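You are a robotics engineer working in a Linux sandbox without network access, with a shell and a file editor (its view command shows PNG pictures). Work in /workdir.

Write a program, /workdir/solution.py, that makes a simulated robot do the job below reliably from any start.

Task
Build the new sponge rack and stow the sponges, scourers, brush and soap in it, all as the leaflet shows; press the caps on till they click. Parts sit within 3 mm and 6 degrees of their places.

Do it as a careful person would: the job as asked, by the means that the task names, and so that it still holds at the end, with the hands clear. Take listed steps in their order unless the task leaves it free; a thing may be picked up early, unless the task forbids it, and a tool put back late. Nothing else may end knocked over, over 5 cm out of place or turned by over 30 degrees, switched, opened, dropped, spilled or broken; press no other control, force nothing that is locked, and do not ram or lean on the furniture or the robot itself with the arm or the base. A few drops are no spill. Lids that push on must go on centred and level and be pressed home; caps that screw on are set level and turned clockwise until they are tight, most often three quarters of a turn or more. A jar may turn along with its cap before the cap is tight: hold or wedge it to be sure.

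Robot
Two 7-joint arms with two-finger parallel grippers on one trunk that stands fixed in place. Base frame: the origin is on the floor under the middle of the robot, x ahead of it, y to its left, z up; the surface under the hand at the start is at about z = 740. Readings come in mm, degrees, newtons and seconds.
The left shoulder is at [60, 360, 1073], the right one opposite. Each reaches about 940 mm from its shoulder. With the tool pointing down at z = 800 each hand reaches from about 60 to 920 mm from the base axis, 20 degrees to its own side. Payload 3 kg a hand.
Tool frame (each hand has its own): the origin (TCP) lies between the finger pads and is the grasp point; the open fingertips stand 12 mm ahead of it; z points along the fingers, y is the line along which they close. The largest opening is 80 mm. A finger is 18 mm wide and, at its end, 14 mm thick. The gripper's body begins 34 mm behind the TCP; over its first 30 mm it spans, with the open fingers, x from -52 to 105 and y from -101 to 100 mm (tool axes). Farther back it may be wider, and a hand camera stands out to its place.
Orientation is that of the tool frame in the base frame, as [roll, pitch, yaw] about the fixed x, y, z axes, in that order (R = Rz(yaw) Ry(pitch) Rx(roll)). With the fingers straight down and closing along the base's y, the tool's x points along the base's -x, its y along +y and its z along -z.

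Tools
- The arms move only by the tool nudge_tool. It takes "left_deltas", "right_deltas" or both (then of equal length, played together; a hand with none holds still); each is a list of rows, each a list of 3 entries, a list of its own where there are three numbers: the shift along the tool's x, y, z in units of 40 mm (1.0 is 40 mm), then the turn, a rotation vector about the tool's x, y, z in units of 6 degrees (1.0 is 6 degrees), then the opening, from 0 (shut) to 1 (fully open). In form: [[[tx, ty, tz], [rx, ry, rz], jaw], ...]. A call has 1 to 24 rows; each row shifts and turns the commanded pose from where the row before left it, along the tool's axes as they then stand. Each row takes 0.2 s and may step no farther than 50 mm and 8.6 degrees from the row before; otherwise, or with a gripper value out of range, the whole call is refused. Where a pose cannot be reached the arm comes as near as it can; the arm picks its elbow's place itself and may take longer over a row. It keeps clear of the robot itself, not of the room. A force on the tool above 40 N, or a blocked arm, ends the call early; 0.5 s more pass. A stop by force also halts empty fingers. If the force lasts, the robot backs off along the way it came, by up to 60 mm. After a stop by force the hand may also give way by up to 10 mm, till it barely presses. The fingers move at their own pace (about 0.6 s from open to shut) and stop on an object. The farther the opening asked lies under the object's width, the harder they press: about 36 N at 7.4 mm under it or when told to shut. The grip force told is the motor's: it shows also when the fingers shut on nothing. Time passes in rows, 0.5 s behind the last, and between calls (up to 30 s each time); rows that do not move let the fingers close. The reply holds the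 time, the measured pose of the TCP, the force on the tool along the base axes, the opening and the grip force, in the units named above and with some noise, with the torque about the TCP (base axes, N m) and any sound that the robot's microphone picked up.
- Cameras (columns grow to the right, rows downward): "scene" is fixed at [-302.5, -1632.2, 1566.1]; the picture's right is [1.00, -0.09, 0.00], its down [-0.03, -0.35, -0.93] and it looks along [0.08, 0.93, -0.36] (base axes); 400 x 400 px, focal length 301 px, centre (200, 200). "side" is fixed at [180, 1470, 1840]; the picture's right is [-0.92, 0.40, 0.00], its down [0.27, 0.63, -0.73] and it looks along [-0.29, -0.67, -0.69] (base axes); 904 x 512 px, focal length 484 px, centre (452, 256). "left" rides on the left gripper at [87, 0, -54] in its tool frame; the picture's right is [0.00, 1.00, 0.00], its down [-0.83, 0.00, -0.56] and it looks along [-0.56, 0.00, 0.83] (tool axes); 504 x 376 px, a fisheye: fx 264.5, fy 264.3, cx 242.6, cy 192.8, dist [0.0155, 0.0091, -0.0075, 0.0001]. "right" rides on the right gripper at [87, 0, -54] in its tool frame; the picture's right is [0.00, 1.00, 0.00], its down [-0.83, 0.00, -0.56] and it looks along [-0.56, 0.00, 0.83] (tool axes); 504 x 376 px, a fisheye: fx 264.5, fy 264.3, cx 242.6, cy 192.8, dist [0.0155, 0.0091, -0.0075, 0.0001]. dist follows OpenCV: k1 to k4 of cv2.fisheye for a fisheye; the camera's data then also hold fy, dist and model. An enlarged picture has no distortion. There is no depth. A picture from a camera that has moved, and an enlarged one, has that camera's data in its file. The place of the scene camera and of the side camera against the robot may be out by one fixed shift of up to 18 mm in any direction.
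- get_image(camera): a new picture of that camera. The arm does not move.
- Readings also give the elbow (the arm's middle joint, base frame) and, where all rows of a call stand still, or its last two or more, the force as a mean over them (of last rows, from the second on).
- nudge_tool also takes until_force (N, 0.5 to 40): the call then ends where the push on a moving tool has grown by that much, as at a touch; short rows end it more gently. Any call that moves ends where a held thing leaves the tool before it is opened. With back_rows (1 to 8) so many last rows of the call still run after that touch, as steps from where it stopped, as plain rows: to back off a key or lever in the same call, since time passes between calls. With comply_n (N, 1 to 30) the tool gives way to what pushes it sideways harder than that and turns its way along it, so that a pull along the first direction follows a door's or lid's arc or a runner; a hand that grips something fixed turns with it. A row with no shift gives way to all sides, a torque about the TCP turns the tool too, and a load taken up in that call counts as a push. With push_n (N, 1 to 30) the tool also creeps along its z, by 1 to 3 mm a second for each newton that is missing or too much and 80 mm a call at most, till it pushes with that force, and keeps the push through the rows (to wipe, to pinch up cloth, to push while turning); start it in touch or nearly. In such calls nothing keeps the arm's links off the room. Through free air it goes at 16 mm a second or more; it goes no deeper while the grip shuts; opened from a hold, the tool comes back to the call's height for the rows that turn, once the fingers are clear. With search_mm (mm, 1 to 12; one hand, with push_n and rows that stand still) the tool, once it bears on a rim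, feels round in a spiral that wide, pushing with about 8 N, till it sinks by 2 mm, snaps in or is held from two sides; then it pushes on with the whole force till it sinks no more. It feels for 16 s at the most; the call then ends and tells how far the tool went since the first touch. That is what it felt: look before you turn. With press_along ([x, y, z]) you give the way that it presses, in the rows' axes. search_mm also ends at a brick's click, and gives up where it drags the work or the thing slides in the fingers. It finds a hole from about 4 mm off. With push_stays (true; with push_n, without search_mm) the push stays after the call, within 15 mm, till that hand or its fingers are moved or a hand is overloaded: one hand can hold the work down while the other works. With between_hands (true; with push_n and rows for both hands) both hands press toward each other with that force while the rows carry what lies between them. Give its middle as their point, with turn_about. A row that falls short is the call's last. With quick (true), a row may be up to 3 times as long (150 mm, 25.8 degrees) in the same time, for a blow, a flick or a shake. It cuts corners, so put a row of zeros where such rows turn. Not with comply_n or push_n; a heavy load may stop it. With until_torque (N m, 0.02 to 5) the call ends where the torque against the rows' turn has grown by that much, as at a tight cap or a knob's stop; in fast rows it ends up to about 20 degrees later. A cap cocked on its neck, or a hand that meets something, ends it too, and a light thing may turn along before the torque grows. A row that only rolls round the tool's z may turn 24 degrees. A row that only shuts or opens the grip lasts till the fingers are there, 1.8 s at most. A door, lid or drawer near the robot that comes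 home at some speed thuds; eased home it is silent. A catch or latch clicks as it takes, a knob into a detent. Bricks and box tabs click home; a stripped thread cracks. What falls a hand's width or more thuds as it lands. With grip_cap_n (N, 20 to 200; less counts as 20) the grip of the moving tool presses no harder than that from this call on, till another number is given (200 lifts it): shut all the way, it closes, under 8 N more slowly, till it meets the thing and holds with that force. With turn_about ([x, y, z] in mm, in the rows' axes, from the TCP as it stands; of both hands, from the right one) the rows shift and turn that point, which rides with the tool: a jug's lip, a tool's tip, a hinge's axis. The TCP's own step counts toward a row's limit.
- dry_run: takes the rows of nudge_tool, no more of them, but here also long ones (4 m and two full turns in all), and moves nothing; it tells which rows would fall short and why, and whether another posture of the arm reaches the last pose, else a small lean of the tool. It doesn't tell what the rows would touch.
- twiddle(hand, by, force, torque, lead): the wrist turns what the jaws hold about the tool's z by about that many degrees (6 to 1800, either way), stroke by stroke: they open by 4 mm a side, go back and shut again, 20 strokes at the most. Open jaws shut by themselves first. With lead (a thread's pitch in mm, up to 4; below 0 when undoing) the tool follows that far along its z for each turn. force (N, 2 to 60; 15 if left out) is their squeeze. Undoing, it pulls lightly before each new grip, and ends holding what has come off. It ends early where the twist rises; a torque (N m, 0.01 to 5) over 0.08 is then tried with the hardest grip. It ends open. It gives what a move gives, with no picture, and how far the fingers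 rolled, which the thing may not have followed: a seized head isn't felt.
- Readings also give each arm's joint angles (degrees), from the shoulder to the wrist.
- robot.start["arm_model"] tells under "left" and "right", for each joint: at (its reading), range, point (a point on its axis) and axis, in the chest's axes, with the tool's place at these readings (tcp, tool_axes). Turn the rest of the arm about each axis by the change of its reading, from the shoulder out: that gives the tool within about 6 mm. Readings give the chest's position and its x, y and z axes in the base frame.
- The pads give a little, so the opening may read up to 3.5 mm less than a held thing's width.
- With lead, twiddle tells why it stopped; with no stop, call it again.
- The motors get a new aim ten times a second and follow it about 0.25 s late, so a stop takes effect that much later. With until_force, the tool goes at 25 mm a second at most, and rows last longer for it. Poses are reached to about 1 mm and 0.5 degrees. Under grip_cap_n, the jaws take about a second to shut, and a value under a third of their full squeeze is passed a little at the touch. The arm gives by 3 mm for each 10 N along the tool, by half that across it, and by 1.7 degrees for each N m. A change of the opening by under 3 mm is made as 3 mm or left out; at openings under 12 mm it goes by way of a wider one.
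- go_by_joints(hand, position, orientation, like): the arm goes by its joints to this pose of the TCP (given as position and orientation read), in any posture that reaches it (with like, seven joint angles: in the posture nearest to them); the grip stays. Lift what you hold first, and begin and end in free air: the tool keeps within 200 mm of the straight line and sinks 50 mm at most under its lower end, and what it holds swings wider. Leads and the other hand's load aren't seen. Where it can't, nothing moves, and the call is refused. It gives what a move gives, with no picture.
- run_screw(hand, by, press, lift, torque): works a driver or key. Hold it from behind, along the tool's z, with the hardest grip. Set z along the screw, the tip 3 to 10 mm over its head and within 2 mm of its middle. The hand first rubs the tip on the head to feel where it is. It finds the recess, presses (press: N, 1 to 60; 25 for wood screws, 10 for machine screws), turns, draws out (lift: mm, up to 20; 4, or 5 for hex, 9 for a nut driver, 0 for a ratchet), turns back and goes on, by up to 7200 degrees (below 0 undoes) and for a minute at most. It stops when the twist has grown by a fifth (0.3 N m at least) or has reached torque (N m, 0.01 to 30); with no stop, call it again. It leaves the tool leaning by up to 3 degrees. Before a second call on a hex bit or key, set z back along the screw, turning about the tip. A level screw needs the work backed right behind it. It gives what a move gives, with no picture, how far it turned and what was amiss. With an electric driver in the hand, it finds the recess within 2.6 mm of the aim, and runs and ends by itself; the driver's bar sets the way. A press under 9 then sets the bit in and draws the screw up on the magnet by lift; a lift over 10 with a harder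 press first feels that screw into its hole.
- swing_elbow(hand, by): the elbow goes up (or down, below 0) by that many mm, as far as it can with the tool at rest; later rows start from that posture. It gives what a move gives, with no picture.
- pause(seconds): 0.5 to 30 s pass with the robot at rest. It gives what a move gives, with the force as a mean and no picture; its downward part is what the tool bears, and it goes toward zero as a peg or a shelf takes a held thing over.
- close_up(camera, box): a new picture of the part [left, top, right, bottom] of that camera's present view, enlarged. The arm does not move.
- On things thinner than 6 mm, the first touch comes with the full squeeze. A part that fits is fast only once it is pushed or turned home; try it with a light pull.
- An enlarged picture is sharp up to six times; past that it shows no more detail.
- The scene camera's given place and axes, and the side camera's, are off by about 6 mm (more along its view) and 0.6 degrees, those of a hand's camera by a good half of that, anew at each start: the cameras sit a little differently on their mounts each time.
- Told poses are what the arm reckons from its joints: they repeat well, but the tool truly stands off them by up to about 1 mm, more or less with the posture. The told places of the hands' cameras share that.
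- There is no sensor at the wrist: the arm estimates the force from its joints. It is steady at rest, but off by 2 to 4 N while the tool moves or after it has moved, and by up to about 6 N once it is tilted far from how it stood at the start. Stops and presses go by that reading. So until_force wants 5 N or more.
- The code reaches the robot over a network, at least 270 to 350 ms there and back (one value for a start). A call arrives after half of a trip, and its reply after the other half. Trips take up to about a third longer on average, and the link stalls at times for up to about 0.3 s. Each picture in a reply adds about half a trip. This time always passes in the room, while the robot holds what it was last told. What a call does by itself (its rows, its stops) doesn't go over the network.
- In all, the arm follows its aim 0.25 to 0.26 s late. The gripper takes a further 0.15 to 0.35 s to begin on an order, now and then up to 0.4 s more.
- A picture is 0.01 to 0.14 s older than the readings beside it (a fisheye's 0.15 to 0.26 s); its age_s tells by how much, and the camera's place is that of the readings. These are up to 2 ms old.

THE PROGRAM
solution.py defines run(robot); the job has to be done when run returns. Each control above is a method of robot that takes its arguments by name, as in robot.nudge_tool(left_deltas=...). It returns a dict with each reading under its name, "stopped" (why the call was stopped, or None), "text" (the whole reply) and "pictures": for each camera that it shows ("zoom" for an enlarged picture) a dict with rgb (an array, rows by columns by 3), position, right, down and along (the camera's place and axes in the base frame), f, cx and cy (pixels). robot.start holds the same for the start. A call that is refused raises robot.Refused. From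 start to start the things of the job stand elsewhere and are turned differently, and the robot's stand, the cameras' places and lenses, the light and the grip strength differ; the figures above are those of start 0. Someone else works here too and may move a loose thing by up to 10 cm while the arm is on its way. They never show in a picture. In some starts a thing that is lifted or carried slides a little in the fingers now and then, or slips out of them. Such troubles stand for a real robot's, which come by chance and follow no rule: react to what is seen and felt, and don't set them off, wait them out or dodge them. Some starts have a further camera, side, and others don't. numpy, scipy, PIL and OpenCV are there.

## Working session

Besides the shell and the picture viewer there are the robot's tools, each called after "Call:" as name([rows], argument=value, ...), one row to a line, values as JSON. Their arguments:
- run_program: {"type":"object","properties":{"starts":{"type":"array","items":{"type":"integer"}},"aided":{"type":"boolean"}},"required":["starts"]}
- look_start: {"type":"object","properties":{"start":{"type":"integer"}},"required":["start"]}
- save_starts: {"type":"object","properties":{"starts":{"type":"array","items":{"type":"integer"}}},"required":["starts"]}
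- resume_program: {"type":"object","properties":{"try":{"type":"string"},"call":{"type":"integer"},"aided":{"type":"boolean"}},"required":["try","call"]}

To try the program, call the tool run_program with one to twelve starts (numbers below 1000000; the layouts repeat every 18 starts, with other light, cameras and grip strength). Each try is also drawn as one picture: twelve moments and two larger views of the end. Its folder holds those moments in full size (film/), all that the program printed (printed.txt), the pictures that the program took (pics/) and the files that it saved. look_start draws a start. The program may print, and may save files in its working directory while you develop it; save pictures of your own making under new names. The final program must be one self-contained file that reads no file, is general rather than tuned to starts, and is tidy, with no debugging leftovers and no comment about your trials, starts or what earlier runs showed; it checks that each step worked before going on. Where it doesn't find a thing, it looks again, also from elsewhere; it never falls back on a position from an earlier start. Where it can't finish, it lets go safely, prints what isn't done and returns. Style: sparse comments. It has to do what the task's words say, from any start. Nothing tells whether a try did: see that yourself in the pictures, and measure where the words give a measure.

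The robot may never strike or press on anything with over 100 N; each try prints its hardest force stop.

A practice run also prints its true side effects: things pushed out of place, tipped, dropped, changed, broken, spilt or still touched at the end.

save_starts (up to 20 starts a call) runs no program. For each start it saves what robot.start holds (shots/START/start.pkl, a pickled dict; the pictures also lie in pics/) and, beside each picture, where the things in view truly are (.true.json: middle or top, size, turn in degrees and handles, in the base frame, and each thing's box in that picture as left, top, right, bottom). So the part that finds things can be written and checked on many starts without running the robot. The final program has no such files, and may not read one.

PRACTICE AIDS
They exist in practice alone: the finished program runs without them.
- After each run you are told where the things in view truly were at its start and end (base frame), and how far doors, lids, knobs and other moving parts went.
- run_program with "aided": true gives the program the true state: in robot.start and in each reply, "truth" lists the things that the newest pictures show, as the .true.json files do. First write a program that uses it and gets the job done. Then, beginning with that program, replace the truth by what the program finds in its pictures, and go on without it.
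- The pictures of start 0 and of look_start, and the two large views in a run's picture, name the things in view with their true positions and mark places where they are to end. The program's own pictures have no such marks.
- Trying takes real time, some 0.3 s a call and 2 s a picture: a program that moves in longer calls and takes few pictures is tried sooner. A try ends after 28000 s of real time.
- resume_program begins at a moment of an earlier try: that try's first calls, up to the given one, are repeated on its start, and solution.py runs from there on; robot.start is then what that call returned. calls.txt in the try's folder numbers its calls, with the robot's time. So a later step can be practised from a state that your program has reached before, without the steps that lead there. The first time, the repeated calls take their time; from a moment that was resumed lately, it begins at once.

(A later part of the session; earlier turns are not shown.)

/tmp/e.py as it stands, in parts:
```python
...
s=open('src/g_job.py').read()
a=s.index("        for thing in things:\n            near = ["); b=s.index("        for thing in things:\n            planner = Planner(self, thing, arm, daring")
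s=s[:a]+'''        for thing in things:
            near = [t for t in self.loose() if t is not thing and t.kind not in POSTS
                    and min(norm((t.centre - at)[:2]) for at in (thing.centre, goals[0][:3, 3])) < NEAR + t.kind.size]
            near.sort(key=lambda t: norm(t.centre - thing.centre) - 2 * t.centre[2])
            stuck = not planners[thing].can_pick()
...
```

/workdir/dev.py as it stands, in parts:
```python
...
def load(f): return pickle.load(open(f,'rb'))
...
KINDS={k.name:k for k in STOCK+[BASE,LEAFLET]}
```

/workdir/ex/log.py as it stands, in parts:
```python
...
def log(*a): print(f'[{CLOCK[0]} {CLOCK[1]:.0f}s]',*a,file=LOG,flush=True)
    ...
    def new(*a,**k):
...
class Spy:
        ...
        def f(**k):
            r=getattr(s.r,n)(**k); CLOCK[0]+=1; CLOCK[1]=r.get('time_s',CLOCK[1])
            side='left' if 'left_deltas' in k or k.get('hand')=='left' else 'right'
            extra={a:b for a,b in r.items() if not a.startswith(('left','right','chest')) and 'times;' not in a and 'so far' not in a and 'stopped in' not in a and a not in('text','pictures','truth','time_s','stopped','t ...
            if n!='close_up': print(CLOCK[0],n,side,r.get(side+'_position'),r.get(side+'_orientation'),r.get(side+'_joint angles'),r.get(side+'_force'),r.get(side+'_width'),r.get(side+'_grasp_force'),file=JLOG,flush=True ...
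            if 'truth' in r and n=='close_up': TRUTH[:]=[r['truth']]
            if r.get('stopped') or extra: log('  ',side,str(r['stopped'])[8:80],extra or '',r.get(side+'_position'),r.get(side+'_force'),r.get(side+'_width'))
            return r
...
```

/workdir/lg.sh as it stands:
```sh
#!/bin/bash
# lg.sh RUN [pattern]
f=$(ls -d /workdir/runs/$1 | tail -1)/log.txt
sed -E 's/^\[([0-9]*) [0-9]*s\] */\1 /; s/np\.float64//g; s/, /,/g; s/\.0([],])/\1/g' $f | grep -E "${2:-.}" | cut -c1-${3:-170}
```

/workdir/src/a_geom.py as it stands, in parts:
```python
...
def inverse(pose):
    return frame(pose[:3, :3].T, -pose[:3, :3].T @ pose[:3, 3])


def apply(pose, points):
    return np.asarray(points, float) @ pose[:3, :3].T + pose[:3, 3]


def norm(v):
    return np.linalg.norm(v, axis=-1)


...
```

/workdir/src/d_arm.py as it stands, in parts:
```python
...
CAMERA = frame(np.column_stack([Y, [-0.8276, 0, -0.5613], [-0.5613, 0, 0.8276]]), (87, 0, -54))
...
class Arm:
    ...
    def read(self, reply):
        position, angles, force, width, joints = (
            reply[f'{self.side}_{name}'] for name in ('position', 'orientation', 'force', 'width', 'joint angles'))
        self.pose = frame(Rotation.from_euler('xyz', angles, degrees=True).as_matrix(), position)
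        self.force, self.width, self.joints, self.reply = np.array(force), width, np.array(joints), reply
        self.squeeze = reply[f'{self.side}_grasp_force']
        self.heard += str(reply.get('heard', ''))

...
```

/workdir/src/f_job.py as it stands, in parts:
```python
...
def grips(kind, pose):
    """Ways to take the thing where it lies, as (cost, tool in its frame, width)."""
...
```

View /workdir/v/a.png

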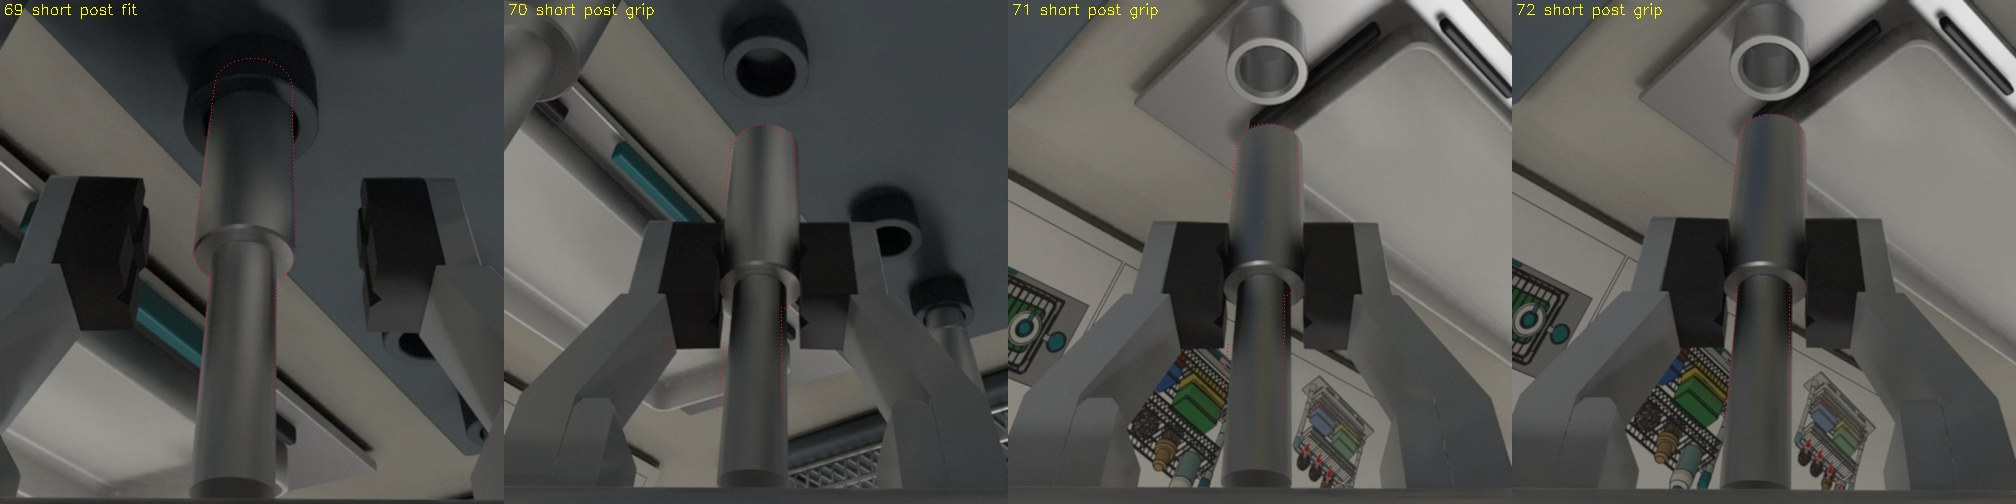

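```bash
cd /workdir && for r in runs/019* runs/021* runs/022* runs/023*; do grep -B1 'grip SLID' $r/log.txt | grep -v '^--' | sed -E 's/^\[([0-9]*) [0-9]*s\] */\1 /; s/np\.float64//g; s/, /,/g; s/\.0([],])/\1/g' | paste - - | sed "s#^#${r#runs/} #" | cut -c1-200; done; echo; cat runs/02[123]*/log.txt | grep -c ' grip '
```

```text
019_start12 218 TRUE drip pan in tool [-1.4,40.8,12.8] est [-0.5,40.9,12.8] -90.0 0	218 grip SLID drip pan [0.77] best 0.77 [0.1,-0.5,-2.7] [-0.2,-0,0.2] f25
019_start16 419 TRUE green dish sponge in tool [0.8,-0.4,10.7] est [0.7,0.1,13.6] -122.0 9	419 grip SLID green sponge [0.57] best 0.57 [0.5,1.3,-1.9] [1.8,-1.1,-0.2] f73
019_start16 770 TRUE soap dispenser in tool [-29,-0.1,20.4] est [-31,0.1,21.9] 151.0 0	770 grip SLID soap [0.45] best 0.45 [0,-0.1,-3.9] [-0.1,-0,-0] f149
019_start4 214 TRUE drip pan in tool [44.2,41.2,8] est [43.9,41,10.4] -80.0 0	214 grip SLID drip pan [0.46] best 0.46 [0,-0.3,-1.4] [-2.3,-0.4,0.1] f24
021_start10 243 TRUE drip pan in tool [20.5,40.2,12.8] est [23.7,40.9,13.9] -92.0 0	243 grip SLID drip pan [0.6] best 0.61 [-0.1,-4,0.5] [0.3,0,0.1] f31
021_start10 248 TRUE drip pan in tool [20.5,40.4,13.7] est [21.7,40.9,19.9] -91.0 1	248 grip SLID drip pan [0.47] best 0.54 [0.1,0.8,-6.2] [0.1,-0.1,-0.1] f32
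021_start14 259 TRUE drip pan in tool [-1.7,40.1,9.6] est [-1.2,41,11.4] 91.0 1	259 grip SLID drip pan [0.67] best 0.67 [0.1,-0.5,-2.8] [-0.1,-0,0.2] f33
021_start14 302 TRUE drip pan in tool [1.8,40.6,11.3] est [2.2,41.2,10.9] -91.0 1	302 grip SLID drip pan [0.68] best 0.71 [0.2,-0.1,-3.5] [0,0.1,-0.4] f40
021_start7 219 TRUE drip pan in tool [20.9,40.4,9.1] est [22.1,40.6,23.8] -89.0 1	219 grip SLID drip pan [0.55] best 0.60 [-0.4,0.3,-13.5] [0.4,0.3,0.2] f24
021_start7 501 TRUE tall post in tool [6.3,0,23.8] est [6.4,0.6,27] -89.0 0	501 grip SLID tall post [0.74] best 0.74 [-0.3,0.8,-2.9] [0.6,0.3,0] f89
021_start7 533 TRUE tall post in tool [0.6,-0.3,24.7] est [-0.4,0.9,28.8] -89.0 0	533 grip SLID tall post [0.83] best 0.83 [-0.5,0.8,-3.3] [-0.1,-0.1,-0] f97
021_start8 327 TRUE sponge basket in tool [-0.1,-0.2,11.1] est [-0.2,0.2,13.4] 90.0 0	327 grip SLID sponge basket [0.4] best 0.43 [-1.2,-0.2,-2.7] [-0.6,-0.1,0.3] f50
021_start9 496 TRUE tall post in tool [-0.5,-0.4,24.3] est [-0.3,0.1,28.9] -94.0 1	496 grip SLID tall post [0.95] best 0.95 [0.3,0,-3.4] [-0,-0.3,-0] f90
021_start9 531 TRUE tall post in tool [1,-0.1,24.4] est [1,-0.1,28.1] -90.0 0	531 grip SLID tall post [0.93] best 0.93 [0.3,-0.3,-2.8] [-0.2,-0.3,0] f98
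021_start9 677 TRUE tall post in tool [93.6,0.2,-17.8] est [2.2,0.1,4.7] -89.0 0	677 grip SLID cap [0.62] best 0.62 [-0.2,-0.7,-2.8] [-0.2,0,0] f130
022_start13 567 TRUE tall post in tool [0.4,-0.8,25.3] est [-1.4,0.1,28.3] -89.0 0	567 grip SLID tall post [0.92] best 0.92 [0.7,-0.1,-2.6] [0.1,-0.6,0] f154
022_start13 814 TRUE tall post in tool [98.2,-0.3,6.5] est [3.1,0,3.9] -89.0 0	814 grip SLID cap [0.89] best 0.89 [0.1,1.5,-1.9] [1.7,-0.1,0] f209
022_start15 359 TRUE drip pan in tool [42.9,-41.6,8.9] est [48,-40.9,6.8] 87.0 0	359 grip SLID drip pan [0.57] best 0.57 [0.3,4.4,1.7] [1.4,-0,-0.3] f85
022_start22 327 TRUE short post in tool [-0.4,0.7,4.7] est [3.3,0.2,6] -90.0 1	327 grip SLID short post [0.62] best 0.62 [-2.6,-2.3,-0.3] [5.4,-5.3,0] f72
022_start22 333 TRUE short post in tool [0,1.1,4.4] est [-1.2,0.5,9] -89.0 4	333 grip SLID short post [0.66] best 0.66 [2.6,3.1,-3.6] [0.3,-0.1,-0] f73
022_start23 726 TRUE tall post in tool [0.1,0.1,25.1] est [-0.2,0.2,28] -90.0 0	726 grip SLID tall post [0.7] best 0.70 [0.2,0.1,-2.6] [0.2,-0.3,0] f218
022_start24 222 TRUE drip pan in tool [44.5,40.5,9.3] est [40,40.7,23.6] -89.0 0	222 grip SLID drip pan [0.45] best 0.45 [0.3,3.9,-13.2] [1,-0.1,0.2] f33
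022_start24 565 TRUE green dish sponge in tool [-1.5,0.7,15.4] est [1.5,-0,14.7] -114.0 1	565 grip SLID green sponge [0.92] best 0.92 [-0.1,-0.2,-4.7] [0.7,-0.3,0.1] f155
022_start8 291 TRUE drip pan in tool [-1.7,-40.1,8.7] est [-4,-40.8,9.5] -90.0 1	291 grip SLID drip pan [0.62] best 0.63 [0.2,-3.7,-0.3] [0.4,-0,-0.1] f57
022_start8 587 TRUE red dish sponge in tool [-1.8,0.3,15.3] est [0.3,0.1,14.9] -90.0 0	587 grip SLID red sponge [0.96] best 0.97 [0,0.3,-4.4] [0.7,0,-0.1] f167
023_start19 321 TRUE short post in tool [0.2,-0.1,5.3] est [-3.4,0.2,10.1] -104.0 0	321 grip SLID short post [0.65] best 0.67 [2.7,3,-4.6] [0.2,0.1,0] f71
023_start19 339 TRUE short post in tool [-0,-0.1,4.8] est [-3.5,0.7,14.4] -103.0 9	339 grip SLID short post [0.78] best 0.78 [-0.3,0.4,-4.3] [-0.3,-0.1,0] f74
023_start21 226 TRUE drip pan in tool [-3.3,-40.6,14.7] est [-2.2,-40.7,14.3] -92.0 0	226 grip SLID drip pan [0.87] best 0.87 [0.4,1,-4.7] [0.2,-0.4,-0.2] f31
023_start21 236 TRUE drip pan in tool [-3.7,-40.4,14.3] est [-3.2,-41,14.1] -92.0 1	236 grip SLID drip pan [0.89] best 0.89 [-0.3,-0.9,0.1] [-1.2,0.4,0.1] f33
023_start21 675 TRUE tall post in tool [-0.5,-0.5,49.7] est [0.5,-0.3,25] -86.0 1	675 grip SLID tall post [0.73] best 0.80 [-1.7,0.7,-0.2] [2,3.9,0] f195
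023_start21 685 TRUE tall post in tool [-0.1,0.1,48.8] est [1.6,-0.3,39.2] -88.0 4	685 grip SLID tall post [0.7] best 0.70 [0.1,0,-14.2] [-0.1,-0,-0] f198
023_start29 300 TRUE drip pan in tool [22.8,40.1,8] est [23.6,40.6,22.7] -92.0 0	300 grip SLID drip pan [0.42] best 0.47 [-0.4,0.4,-14.2] [0.4,0.3,0.3] f32
023_start29 339 TRUE drip pan in tool [1.2,-40.1,8.9] est [1.4,-40.8,8.3] 95.0 2	339 grip SLID drip pan [0.67] best 0.67 [0.2,0,1.8] [-0.4,0,-0.1] f45
023_start29 637 TRUE green dish sponge in tool [5.2,0.9,16.4] est [11,0.1,11.2] -91.0 1	637 grip SLID green sponge [0.67] best 0.73 [-0.2,-5.5,-1.9] [-4.6,0.1,-0.1] f156
023_start29 939 TRUE short post in tool [-95.1,208.5,27] est [0.2,-0.3,6.3] -89.0 0	939 grip SLID cap [0.98] best 0.98 [-0.4,-0.1,-2.3] [-0,-0,0] f240
023_start8 552 TRUE red dish sponge in tool [-2.8,-0.2,16.5] est [-0.2,-0.1,16.1] -94.0 9	552 grip SLID red sponge [0.96] best 0.96 [-0.1,0.4,-5.4] [0.6,0,-0] f149
023_start8 554 TRUE red dish sponge in tool [-3.2,0.7,20.7] est [-0.2,-0,20.1] -90.0 1	554 grip SLID red sponge [0.95] best 0.95 [0.1,-0.1,-3.9] [0.5,-0,-0.1] f150
023_start8 826 TRUE tall post in tool [96.6,0.7,6.8] est [2.1,-0,3.8] -93.0 0	826 grip SLID cap [0.8] best 0.80 [-0,1.5,-1.5] [3.1,-0,-0] f242
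023_start8 1097 TRUE soap dispenser in tool [-15.8,0.7,56.8] est [-10.5,0.1,49.1] 110.0 1	1097 grip SLID soap [0.31] best 0.31 [-1.1,-0.3,-14.3] [2,-4.9,-0] f310
023_start8 1100 TRUE soap dispenser in tool [-16,0.4,56.6] est [-13.4,1.1,56.2] -92.0 6	1100 grip SLID soap [0.71] best 0.74 [-0.2,-1,-7.8] [-0.8,-4.6,-0.1] f311

1512
```

```bash
cd /workdir && ./lg.sh 023_start19 'post|TROUB|release|stop|force|advance' 190 | sed -n 90,135p | grep -v ' fit '; ./lg.sh 023_start30 'pan|TROUB|release|stop|force|advance|plan|STOCK' 900 | grep -v ' fit ' | sed -n 1,30p
```

```text
413 plan short post right  slant 43->45 yaw -2->-137 grip [0,4,43] open 24 22 goal [522.4,-32.8,746.7,-45.2,0] 2.0s
420 refine short post [392.4,121.7,756,88.6,90] 0.80 [-1.1,0.7,2] f92
420 refine short post [392.6,120.8,756.4,88.7,90] 0.74 [0.2,-0.9,0.4] f93
422 right in row 14 (right hand): the force on the tool changed by as much as was   [436.1,119.8,765.7] [-3.8,3.4,2.1] 23.8
422 TROUBLE in pick the fingers do not get down to the short post
424 == advance short post 2
432 plan short post left DETOUR slant 15->75 yaw -181->-181 grip [0,8,41] open 24 22 goal [315,97,750,90,0] 0.5s
442 refine short post [392.9,120.5,756.5,88.4,90] 0.79 [0.3,-0.4,0] f104
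442 plan short post left  slant 45->45 yaw -2->-136 grip [0,6,45] open 24 22 goal [525.4,-32.8,746.2,-45,0] 0.3s
446 refine short post [393.2,120.1,756.6,88.6,90] 0.78 [0.3,-0.3,0.1] f105
446 refine short post [393,120.4,756.3,88.5,90] 0.81 [-0.2,0.2,-0.3] f106
448 left in row 13 (left hand): the force on the tool changed by as much as was a  [437.1,120.2,765.3] [0,-1.4,3.1] 23.8
448 TROUBLE in pick the fingers do not get down to the short post
450 == advance short post 3
455 plan short post left  slant 45->45 yaw -2->-137 grip [0,4,43] open 44 22 goal [525.4,-32.8,746.2,-45,0] 1.5s
464 refine short post [393,120.7,756.1,88.4,90] 0.81 [0,0.2,-0.2] f117
464 plan short post left  slant 45->45 yaw -2->-137 grip [0,4,43] open 44 22 goal [526.1,-33.1,745,-44.8,0] 1.5s
468 refine short post [393.1,120,756.3,88.5,90] 0.83 [0.1,-0.6,0.2] f118
468 refine short post [393,120.4,756,88.4,90] 0.81 [-0.1,0.4,-0.3] f119
470 left in row 14 (left hand): the force on the tool changed by as much as was a  [436.6,118.9,765.2] [1.1,0.1,3.9] 43.7
470 TROUBLE in pick the fingers do not get down to the short post
472 == advance short post 4
476 plan short post left  slant 45->45 yaw -2->-137 grip [0,4,43] open 44 22 goal [526.1,-33.1,745,-44.8,0] 1.5s
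484 refine short post [393,120.6,756.4,88.5,90] 0.83 [-0.1,0.2,0.4] f130
484 plan short post left  slant 45->45 yaw -2->-137 grip [0,4,43] open 44 22 goal [525.3,-33.1,745.9,-44.8,0] 1.5s
488 refine short post [393.3,120.1,756.8,88.4,90] 0.71 [0.4,-0.5,0.4] f131
488 refine short post [393,120.4,756.2,88.4,90] 0.82 [-0.3,0.3,-0.6] f132
490 left in row 14 (left hand): the force on the tool changed by as much as was a  [436.1,119.8,765.2] [0.7,-0.4,3] 43.7
490 TROUBLE in pick the fingers do not get down to the short post
492 == advance short post 5
496 plan short post right  slant 45->45 yaw -2->-137 grip [0,4,43] open 44 22 goal [525.3,-33.1,745.9,-44.8,0] 1.6s
510 refine short post [392.2,121.2,756.2,88.2,90] 0.82 [-0.8,0.6,0] f143
510 plan short post right  slant 45->45 yaw -2->-142 grip [2,4,43] open 24 22 goal [523,-32.3,746.8,-30.1,0] 1.6s
514 refine short post [392,121.5,756.3,88.7,90] 0.89 [-0.2,0.6,0.1] f144
165 cand drip pan [[331,299.8,751.4,90,4.1]] 3s
172 refine drip pan [331.8,300.4,749.4,90,0] 0.95 [0.2,0.6,-2] f12
198 STOCK [('base',[505.3,303.2,738.7,-90,0]),('leaflet',[641.8,280.5,739.8,-90.8,0]),('sponge basket',[437.6,552.9,750.3,174.1,0]),('brush basket',[420.9,717.6,750.3,173.5,0]),('yellow sponge',[314.9,-116.3,749.2,1.9,0]),('green sponge',[490.3,-70.7,749.4,88.6,0]),('red sponge',[400.1,-71.3,749.2,91.2,0]),('blue sponge',[490.5,48.6,749.3,86.3,0]),('brush',[283.6,-32.1,744.7,-2.3,16.9]),('soap',[595.3,99.5,749.8,16,0]),('cap',[383.3,121.1,749.7,179.8,90]),('cap',[490.1,-158.3,738.6,1.8,0]),('scourer',[657.6,1.1,738.6,0,0]),('scourer',[636.9,-89.3,742.9,0,0]),('drip pan',[331.8,300.4,749.4,90,0]),('tall post',[405.4,195.3,749,-1.9,0]),('tall post',[405.4,405.2,748.9,0,0]),('short post',[405.3,345.1,749.1,1.6,0]),('short post',[405.4,255.2,749.1,-3.5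,0])] mats [([443.4,613.4,750,84,0],[125,159]),([359,299,750,90,0],[151,73]),([454,-11,750,0,0],[158,131])] cpu 86
198 == advance drip pan 0
203 plan drip pan right  slant 10->10 yaw 90->-270 grip [-1,-41,17] open 10 8 goal [505.3,303.2,745.7,90,0] 5.7s
215 refine drip pan [332.4,298.7,749,89.9,0] 0.88 [0.7,-1.7,-0.3] f28
215 plan drip pan right  slant 10->10 yaw 90->90 grip [-1,41,20] open 10 8 goal [505.9,301.9,745.5,89.9,0] 1.0s
219 refine drip pan [327.9,300,749.4,89.7,0] 0.31 [-4.6,1.3,0.4] f29
219 refine drip pan [332.4,298.7,749,89.9,0] 0.66 [4.6,-1.3,-0.4] f30
221 right in row 12 (right hand): the force on the tool changed by as much as was   [291.7,298.4,779.6] [-0.8,-0.3,-0.7] 10.4
221 TROUBLE in pick the fingers do not get down to the drip pan
223 == advance drip pan 1
238 refine drip pan [340.8,298.2,748.2,90,0] 0.35 [8.4,-0.5,-0.8] f39
238 SEARCH drip pan
250 cand drip pan [[340.5,262.1,750.3,90,1.8],[407,183.5,747.4,175.2,1.3],[403,243.7,746.3,89.5,2.3]] 0s
254 refine drip pan [341.1,259.7,749,90,0] 0.96 [0.5,-2.7,-1.2] f40
254 NO plan 4s
262 refine drip pan [341.1,259.7,748.9,90,0] 0.94 [-0,-0,-0.2] f42
262 NO plan 4s
262 TROUBLE in advance no hand can bring the drip pan to its place
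262 == advance drip pan 2
267 NO plan 4s
276 refine drip pan [341,259.7,749,90,0] 0.94 [-0.1,-0,0.1] f52
276 NO plan 4s
276 TROUBLE in advance no hand can bring the drip pan to its place
276 == advance drip pan 3
281 NO plan 4s
291 refine drip pan [341.1,259.7,749.1,90,0] 0.94 [0.2,-0,0.1] f62
291 NO plan 4s
291 TROUBLE in advance no hand can bring the drip pan to its place
```

```bash
cd /workdir && cat > slides.py <<'E'
import re,glob,sys,numpy as np
n=0
for r in sorted(glob.glob('runs/01[6-9]*')+glob.glob('runs/02*')):
    try: L=open(r+'/log.txt').read().split('\n')
    except: continue
    seq=[];name=None
    def flush():
        global n
        if not seq: return
        n+=1
        T=np.array([s[1] for s in seq]); E=np.array([s[2] for s in seq])
        d=np.abs(T-T[0]).max(); e=np.abs(T-E).max()
        if (d>2.2 or e>3.5) and e<60: print(r[5:],seq[0][0],seq[0][4],' '.join('%s/%s t%s'%(t.round().astype(int).tolist(),x.round().astype(int).tolist(),s[3]) for t,x,s in zip(T,E,seq)).replace(', ',',')[:230])
    for l in L:
        if 'picked width' in l or '== advance' in l: flush(); seq=[]
        m=re.match(r'\[(\d+).*TRUE (.*) in tool (\[.*\]) est (\[.*?\]) (\S+) (\S+)',l)
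        if m: seq.append((m[1],np.array(eval(m[3])),np.array(eval(m[4])),m[6],m[2]))
    flush()
print(n)
E
python slides.py; cat dev.py
```

```text
017_start2 342 yellow dish sponge [-2,0,11]/[0,0,11] t[87.0,[-1,0,14]/[0,0,14] t[87.0,
017_start2 756 wire scourer [-3,0,10]/[1,0,8] t[44.0,[-3,0,9]/[1,0,8] t[44.0,
017_start3 711 wire scourer [-4,1,8]/[0,0,6] t[44.0,[-3,0,8]/[0,0,7] t[44.0,
017_start3 741 wire scourer [-2,0,5]/[0,0,6] t[44.0,[-2,0,5]/[0,0,10] t[44.0,
017_start3 892 wire scourer [1,0,8]/[0,0,14] t[44.0,[1,0,8]/[1,0,14] t[44.0,
019_start12 216 drip pan [-2,40,10]/[0,41,10] t0 [-1,41,13]/[0,41,13] t0
021_start10 241 drip pan [20,40,14]/[20,41,14] t0 [20,40,13]/[24,41,14] t0 [20,40,14]/[22,41,20] t1
021_start7 219 drip pan [21,40,9]/[22,41,24] t1 [20,40,10]/[22,41,24] t0
021_start7 533 tall post [1,0,25]/[0,1,29] t0 [1,0,24]/[0,1,29] t0
021_start9 494 tall post [0,0,25]/[0,0,26] t0 [0,0,24]/[0,0,29] t1
021_start9 529 tall post [1,0,24]/[2,0,25] t0 [1,0,24]/[1,0,28] t0
021_start9 784 pot brush [-1,1,18]/[-2,0,22] t0
022_start15 357 drip pan [42,-41,9]/[44,-41,8] t0 [43,-42,9]/[48,-41,7] t0 [42,-41,8]/[48,-41,7] t2
022_start22 325 short post [-1,1,5]/[0,0,6] t1 [0,1,5]/[3,0,6] t1 [0,1,4]/[-1,0,9] t4
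022_start24 220 drip pan [43,41,8]/[44,41,10] t0 [44,40,9]/[40,41,24] t0
022_start8 584 red dish sponge [-1,-1,10]/[0,0,10] t9 [-2,0,15]/[0,0,15] t0
023_start19 319 short post [1,-1,6]/[1,0,6] t0 [0,0,5]/[-3,0,10] t0 [0,-1,5]/[-3,0,10] t3 [0,-1,5]/[-3,0,10] t6 [0,0,5]/[-4,1,14] t9 [0,0,5]/[-4,1,14] t11
023_start21 224 drip pan [-2,-40,10]/[-2,-41,10] t0 [-3,-41,15]/[-2,-41,14] t0 [-3,-41,14]/[-2,-41,14] t1 [-4,-40,14]/[-3,-41,14] t1
023_start21 675 tall post [0,0,50]/[0,0,25] t1 [0,0,50]/[0,0,25] t4 [0,-1,49]/[0,0,25] t4 [0,0,49]/[2,0,39] t4 [-1,-1,49]/[2,0,39] t4 [0,0,50]/[2,0,39] t4
023_start29 300 drip pan [23,40,8]/[24,41,23] t0 [22,41,9]/[24,41,23] t0
023_start29 637 green dish sponge [5,1,16]/[11,0,11] t1 [6,0,17]/[11,0,11] t3
023_start8 552 red dish sponge [-3,0,16]/[0,0,16] t9 [-3,1,21]/[0,0,20] t1
023_start8 666 blue dish sponge [7,1,7]/[9,0,8] t0 [8,1,10]/[9,0,8] t3
023_start8 1097 soap dispenser [-16,1,57]/[-10,0,49] t1 [-16,0,57]/[-13,1,56] t6
460
import glob,pickle,json,os,sys,time
for _f in sorted(glob.glob('/workdir/src/[a-y]_*.py')): exec(compile(open(_f).read(),_f,'exec'))
from PIL import Image
np.set_printoptions(suppress=True,linewidth=200)
def load(f): return pickle.load(open(f,'rb'))
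def tile(ims,out='v/a.png',cols=4,scale=1):
    ims=[cv2.resize(i,None,fx=scale,fy=scale,interpolation=cv2.INTER_AREA) for i in ims]
    w=max(i.shape[1] for i in ims);h=max(i.shape[0] for i in ims)
    M=np.zeros((h*((len(ims)+cols-1)//cols),w*cols,3),np.uint8)
    for k,i in enumerate(ims): M[(k//cols)*h:(k//cols)*h+i.shape[0],(k%cols)*w:(k%cols)*w+i.shape[1]]=i
    Image.fromarray(M).save(out)
def draw(view,items,label='',spacing=4):
    im=np.clip(255*(view.rgb/230.)**0.8,0,255).astype(np.uint8)
    for shape,pose in items:
        P=apply(pose,shape.points)
        for a,b,s,cue,n in shape.edges(view,pose,spacing):
            for u in view.project(P[a]+(P[b]-P[a])*s[:,None]): im[int(np.clip(round(u[1]),0,im.shape[0]-1)),int(np.clip(round(u[0]),0,im.shape[1]-1))]=(255,0,60)
    cv2.putText(im,label,(3,14),0,.5,(255,255,0)); return im
def show(p): return np.round([*p[:3,3],heading(p[:3,0]),angle(p[:3,2],Z)],1).tolist()
def truth(s):
    things={}
    for f in glob.glob(f'/workdir/shots/{s}/pics/*.true.json'):
        for t in json.load(open(f))['things']: things[(t['name'],tuple(t['centre']))]=t
    return list(things.values())
def unpack(d):
    v=View.__new__(View); v.__dict__.update(d); v.cues={}
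    if v.rgb.ndim<3: v.rgb=cv2.imdecode(v.rgb,1); v.free=cv2.imdecode(v.free,0)
    return v
KINDS={k.name:k for k in STOCK+[BASE,LEAFLET]}
```

```bash
cd /workdir && python - <<'E'
from PIL import Image
L=[('021_start7',24),('022_start24',33),('023_start29',32),('022_start15',85),('023_start21',193),('023_start21',192),('023_start8',310),('021_start9',90)]
M=Image.new('RGB',(504*4,504*2))
for k,(r,n) in enumerate(L): M.paste(Image.open(f'runs/{r}/f{n:03d}.jpg'),(504*(k%4),504*(k//4)))
M.save('v/a.png')
E
./lg.sh 023_start21 '' 150 | sed -n '/^65[0-9] /,/^71[0-9] /p' | head -50
```

```text
651 fit cap 0.89 [0.5,0.3,-0.1] [-0,0,0] f186
651 fit scourer 0.66 [0.2,0.2,0] [0,0,0] f187
651 fit scourer 0.46 [0.3,0.2,0] [0,0,0] f188
651 fit tall post 0.75 [-0.1,-0.3,-0] [-0,-0,0] f189
651 plan tall post left  slant 0->0 yaw -31->-32 grip [-0,0,79] open 36 22 goal [567.1,126.5,800.3,-2.1,0] 0.1s
656 refine short post [567.8,127.1,745.7,-2.1,0] 0.52 [0.6,0.6,-0.8] f190
656 rearrange left [-39,56,79,108,-52,83,-151]
658 rearranged left [20,-6,4,121,1,65,-186]
663 refine tall post [454.3,150.8,749.1,-1,0] 0.65 [0.4,0,0.6] f191
663 plan tall post left  slant 0->0 yaw -31->-32 grip [-0,0,79] open 36 22 goal [567.8,127.1,799.9,-2.1,0] 0.1s
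667 refine tall post [454.1,150.7,749.4,-1,0] 0.55 [-0.2,-0.1,0.3] f192
667 refine tall post [454.3,150.7,749.2,-0.8,0] 0.62 [0.2,0,-0.2] f193
670 fit tall post 0.81 [0.4,-0,0] [0,-0,-0] f194
674 picked width 9.0 34.8
675 TRUE tall post in tool [-0.5,-0.5,49.7] est [0.5,-0.3,25] -86.0 1
675 grip SLID tall post [0.73] best 0.80 [-1.7,0.7,-0.2] [2,3.9,0] f195
677 TRUE tall post in tool [0.1,-0.1,49.7] est [0.5,-0.3,25] -88.0 4
677 grip tall post [0.54] best 0.54 [0.4,-0.3,0.3] [-0.2,-0.3,-0] f196
679 left in row 3 (left hand): the force on the tool changed by as much as was as  [567.4,128.2,923.1] [0.5,-0.5,0.7] 9.0
681 TRUE tall post in tool [-0.1,-0.6,49.4] est [0.5,-0.3,25] -88.0 4
681 grip tall post [0.56] best 0.60 [0.2,-0.2,-0.1] [-0.2,-0.1,-0] f197
683 left in row 3 (left hand): the force on the tool changed by as much as was as  [567.4,128.2,923] [1.6,-0.1,0.4] 9.0
685 TRUE tall post in tool [-0.1,0.1,48.8] est [1.6,-0.3,39.2] -88.0 4
685 grip SLID tall post [0.7] best 0.70 [0.1,0,-14.2] [-0.1,-0,-0] f198
687 left in row 6 (left hand): the force on the tool changed by as much as was as  [566.4,129.8,923.2] [0,0,0.5] 9.0
689 TRUE tall post in tool [-0.7,-0.7,49.2] est [1.6,-0.3,39.2] -88.0 4
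689 grip tall post [0.73] best 0.79 [0.1,0,-1.5] [0,-0.1,0] f199
691 left in row 6 (left hand): the force on the tool changed by as much as was as  [566.1,127.8,923.1] [0.6,-0.8,0.5] 9.0
693 TRUE tall post in tool [0,0.1,50.4] est [1.6,-0.3,39.2] -88.0 4
693 grip tall post [0.72] best 0.78 [0.2,0.2,-1.7] [0.2,-0.2,0] f200
695 left in row 6 (left hand): the force on the tool changed by as much as was as  [566.9,127.1,922.8] [1,0.2,0.4] 9.0
696 TROUBLE in advance the tall post does not go down into its place
698 left in row 11 (left hand): the force on the tool changed by as much as was a  [453.5,151.7,865.8] [1.1,-0.1,1.5] 9.0
698 release [ 1.1 -0.1  1.5] width 9.0 thing [453.9,151.4,772.6,-1,0.6]
702 == advance tall post 1
704 fit cap 0.81 [-0,0.4,-0] [0,-0,-0] f201
704 fit scourer 0.53 [-0.8,-0.5,0] [0,0,0] f202
704 fit scourer 0.29 [0.8,0.2,0.1] [0,0,-0] f203
704 fit tall post 0.38 [-0,-0.4,-0] [0,-0,-0] f204
708 refine scourer [655.5,16.8,747.8,0,0] 0.95 [1.5,0,0.1] f205
708 plan tall post left  slant 1->0 yaw -1->-2 grip [-0,0,79] open 36 22 goal [567.8,127.1,799.9,-2.1,0] 0.1s
712 refine short post [568,126.9,745.5,-2.1,0] 0.61 [0.2,-0.3,-0.3] f206
```

View /workdir/v/a.png

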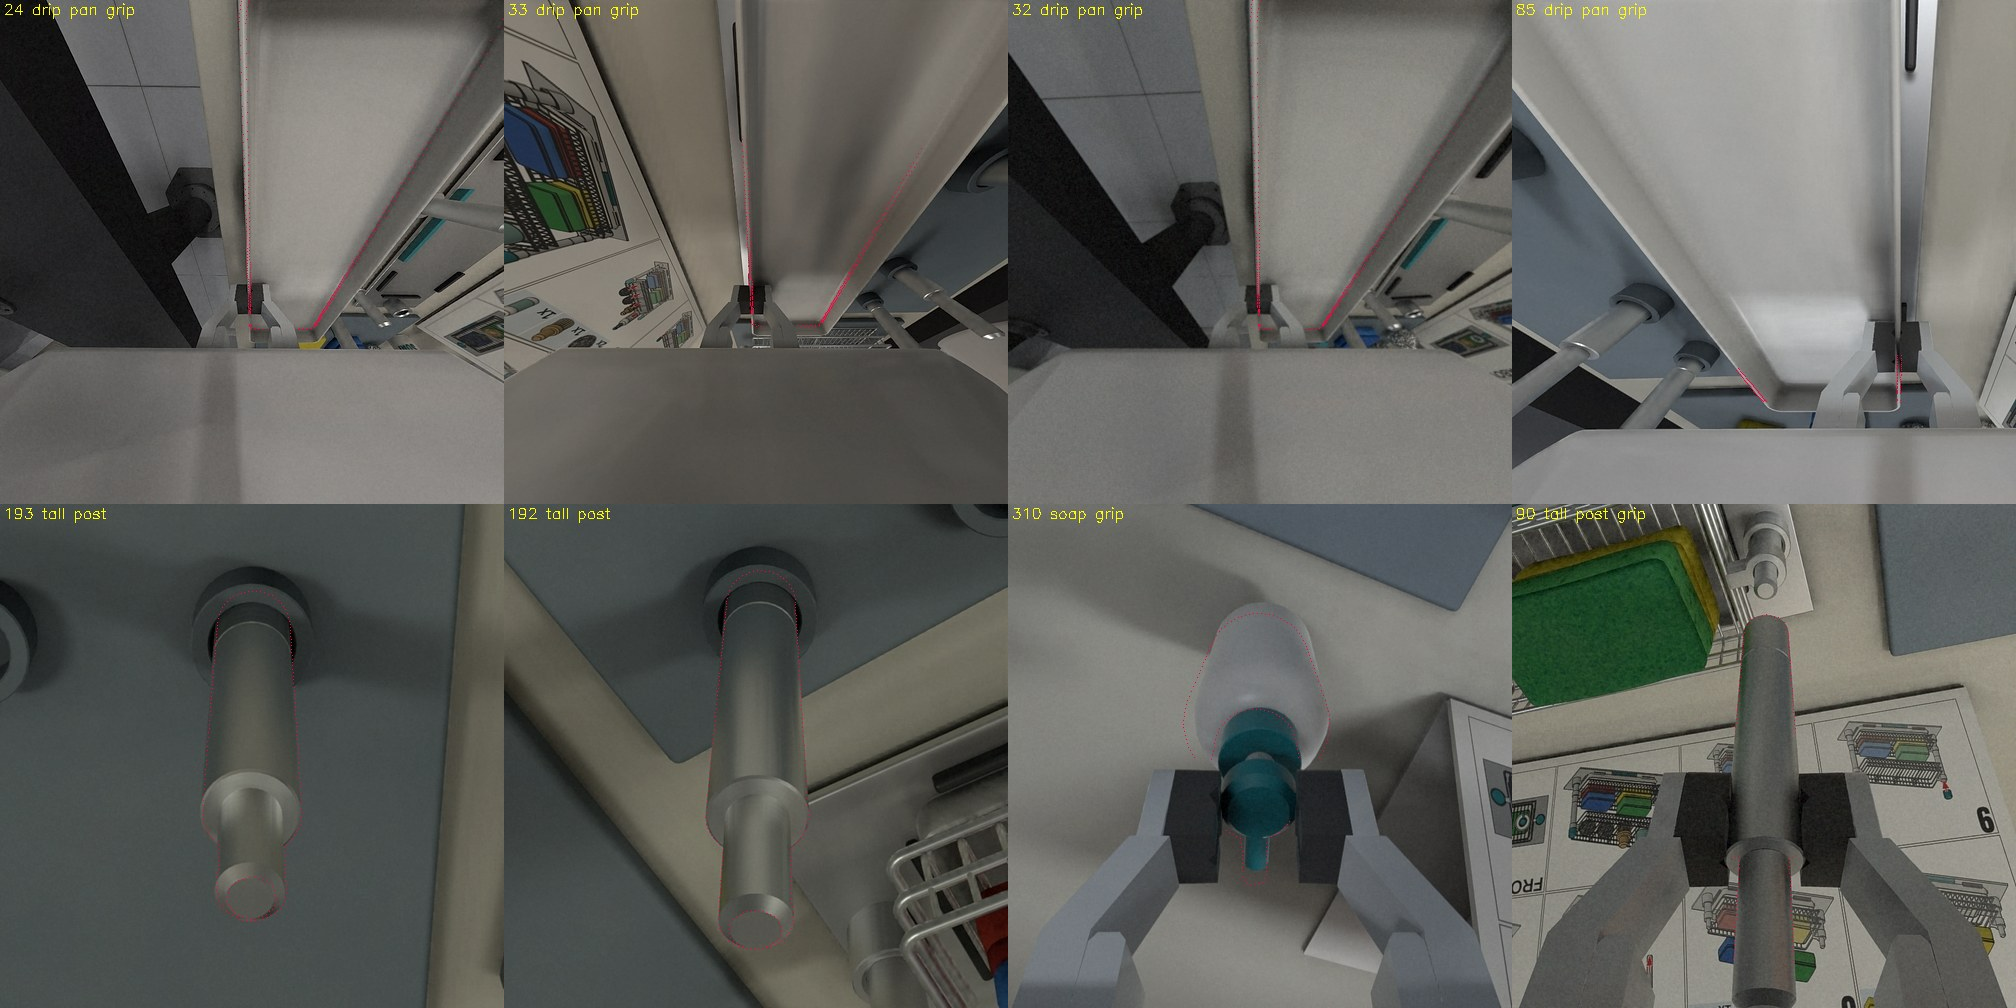

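```bash
cd /workdir && nproc && free -g | head -2 && cat > gd.py <<'E'
# dataset of grip checks
from dev import *
import re
NAME={'drip pan':'drip pan','short post':'short post','tall post':'tall post','cap':'cap','soap':'soap','brush':'pot brush','scourer':'scourer'}
D=[]
for r in sorted(glob.glob('runs/019*')+glob.glob('runs/02*')):
    if not os.path.exists(r+'/joints.txt'): continue
    W={}
    for l in open(r+'/joints.txt'):
        p=l.split(); 
        try: W[int(p[0])]=(p[2],float(p[-2]))
        except: pass
    nominal=None;k=0
    for l in open(r+'/log.txt'):
        if 'picked width' in l: nominal=None;k=0
        m=re.match(r'\[(\d+) .*\]  grip (?:SLID )?(.*?) \[.* f(\d+)$',l)
        if not m: continue
        c,n=int(m[1]),int(m[3])
        if not os.path.exists(f'{r}/t{n:03d}.pkl'): continue
        name,pose,guess,views=load(f'{r}/f{n:03d}.pkl'); v=views[0]
        tool=v['told']@inverse(CAMERA)
        if nominal is None: nominal=inverse(guess)@tool
        T=load(f'{r}/t{n:03d}.pkl'); T=T['things'] if isinstance(T,dict) else T
        kind=KINDS[name]; mid=apply(tool@inverse(nominal),kind.middle)
        t=min(T,key=lambda t:norm(np.array(t['centre'])-mid))
        if norm(np.array(t['centre'])-mid)>40 or name.split()[-1] not in t['name']: t=None
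        w=W[max(q for q in W if q<=c)][1]
        D.append(dict(run=r[5:],n=n,k=k,name=name,grip=nominal,tool=tool,width=w,true=t,view=v,old=pose)); k+=1
pickle.dump(D,open('/tmp/grips.pkl','wb'))
import collections
print(len(D),collections.Counter((d['name'],d['true'] is not None) for d in D)); print(D[0]['true'])
E
time python gd.py
```

```text
2
               total        used        free      shared  buff/cache   available
Mem:               3           0           3           0           0           3
851 Counter({('short post', True): 110, ('drip pan', True): 98, ('cap', False): 88, ('tall post', True): 86, ('scourer', True): 82, ('red sponge', True): 57, ('yellow sponge', True): 54, ('sponge basket', True): 53, ('green sponge', True): 52, ('soap', True): 48, ('blue sponge', True): 44, ('brush basket', True): 40, ('brush', True): 39})
{'name': 'drip pan', 'centre': [421.0, 210.0, 803.0], 'size': [220.0, 84.0, 16.0], 'yaw': -92.0, 'tilt': 0, 'foot_top_z': [795.0, 811.0]}
real	0m4.094s
user	0m2.835s
sys	0m0.832s
```

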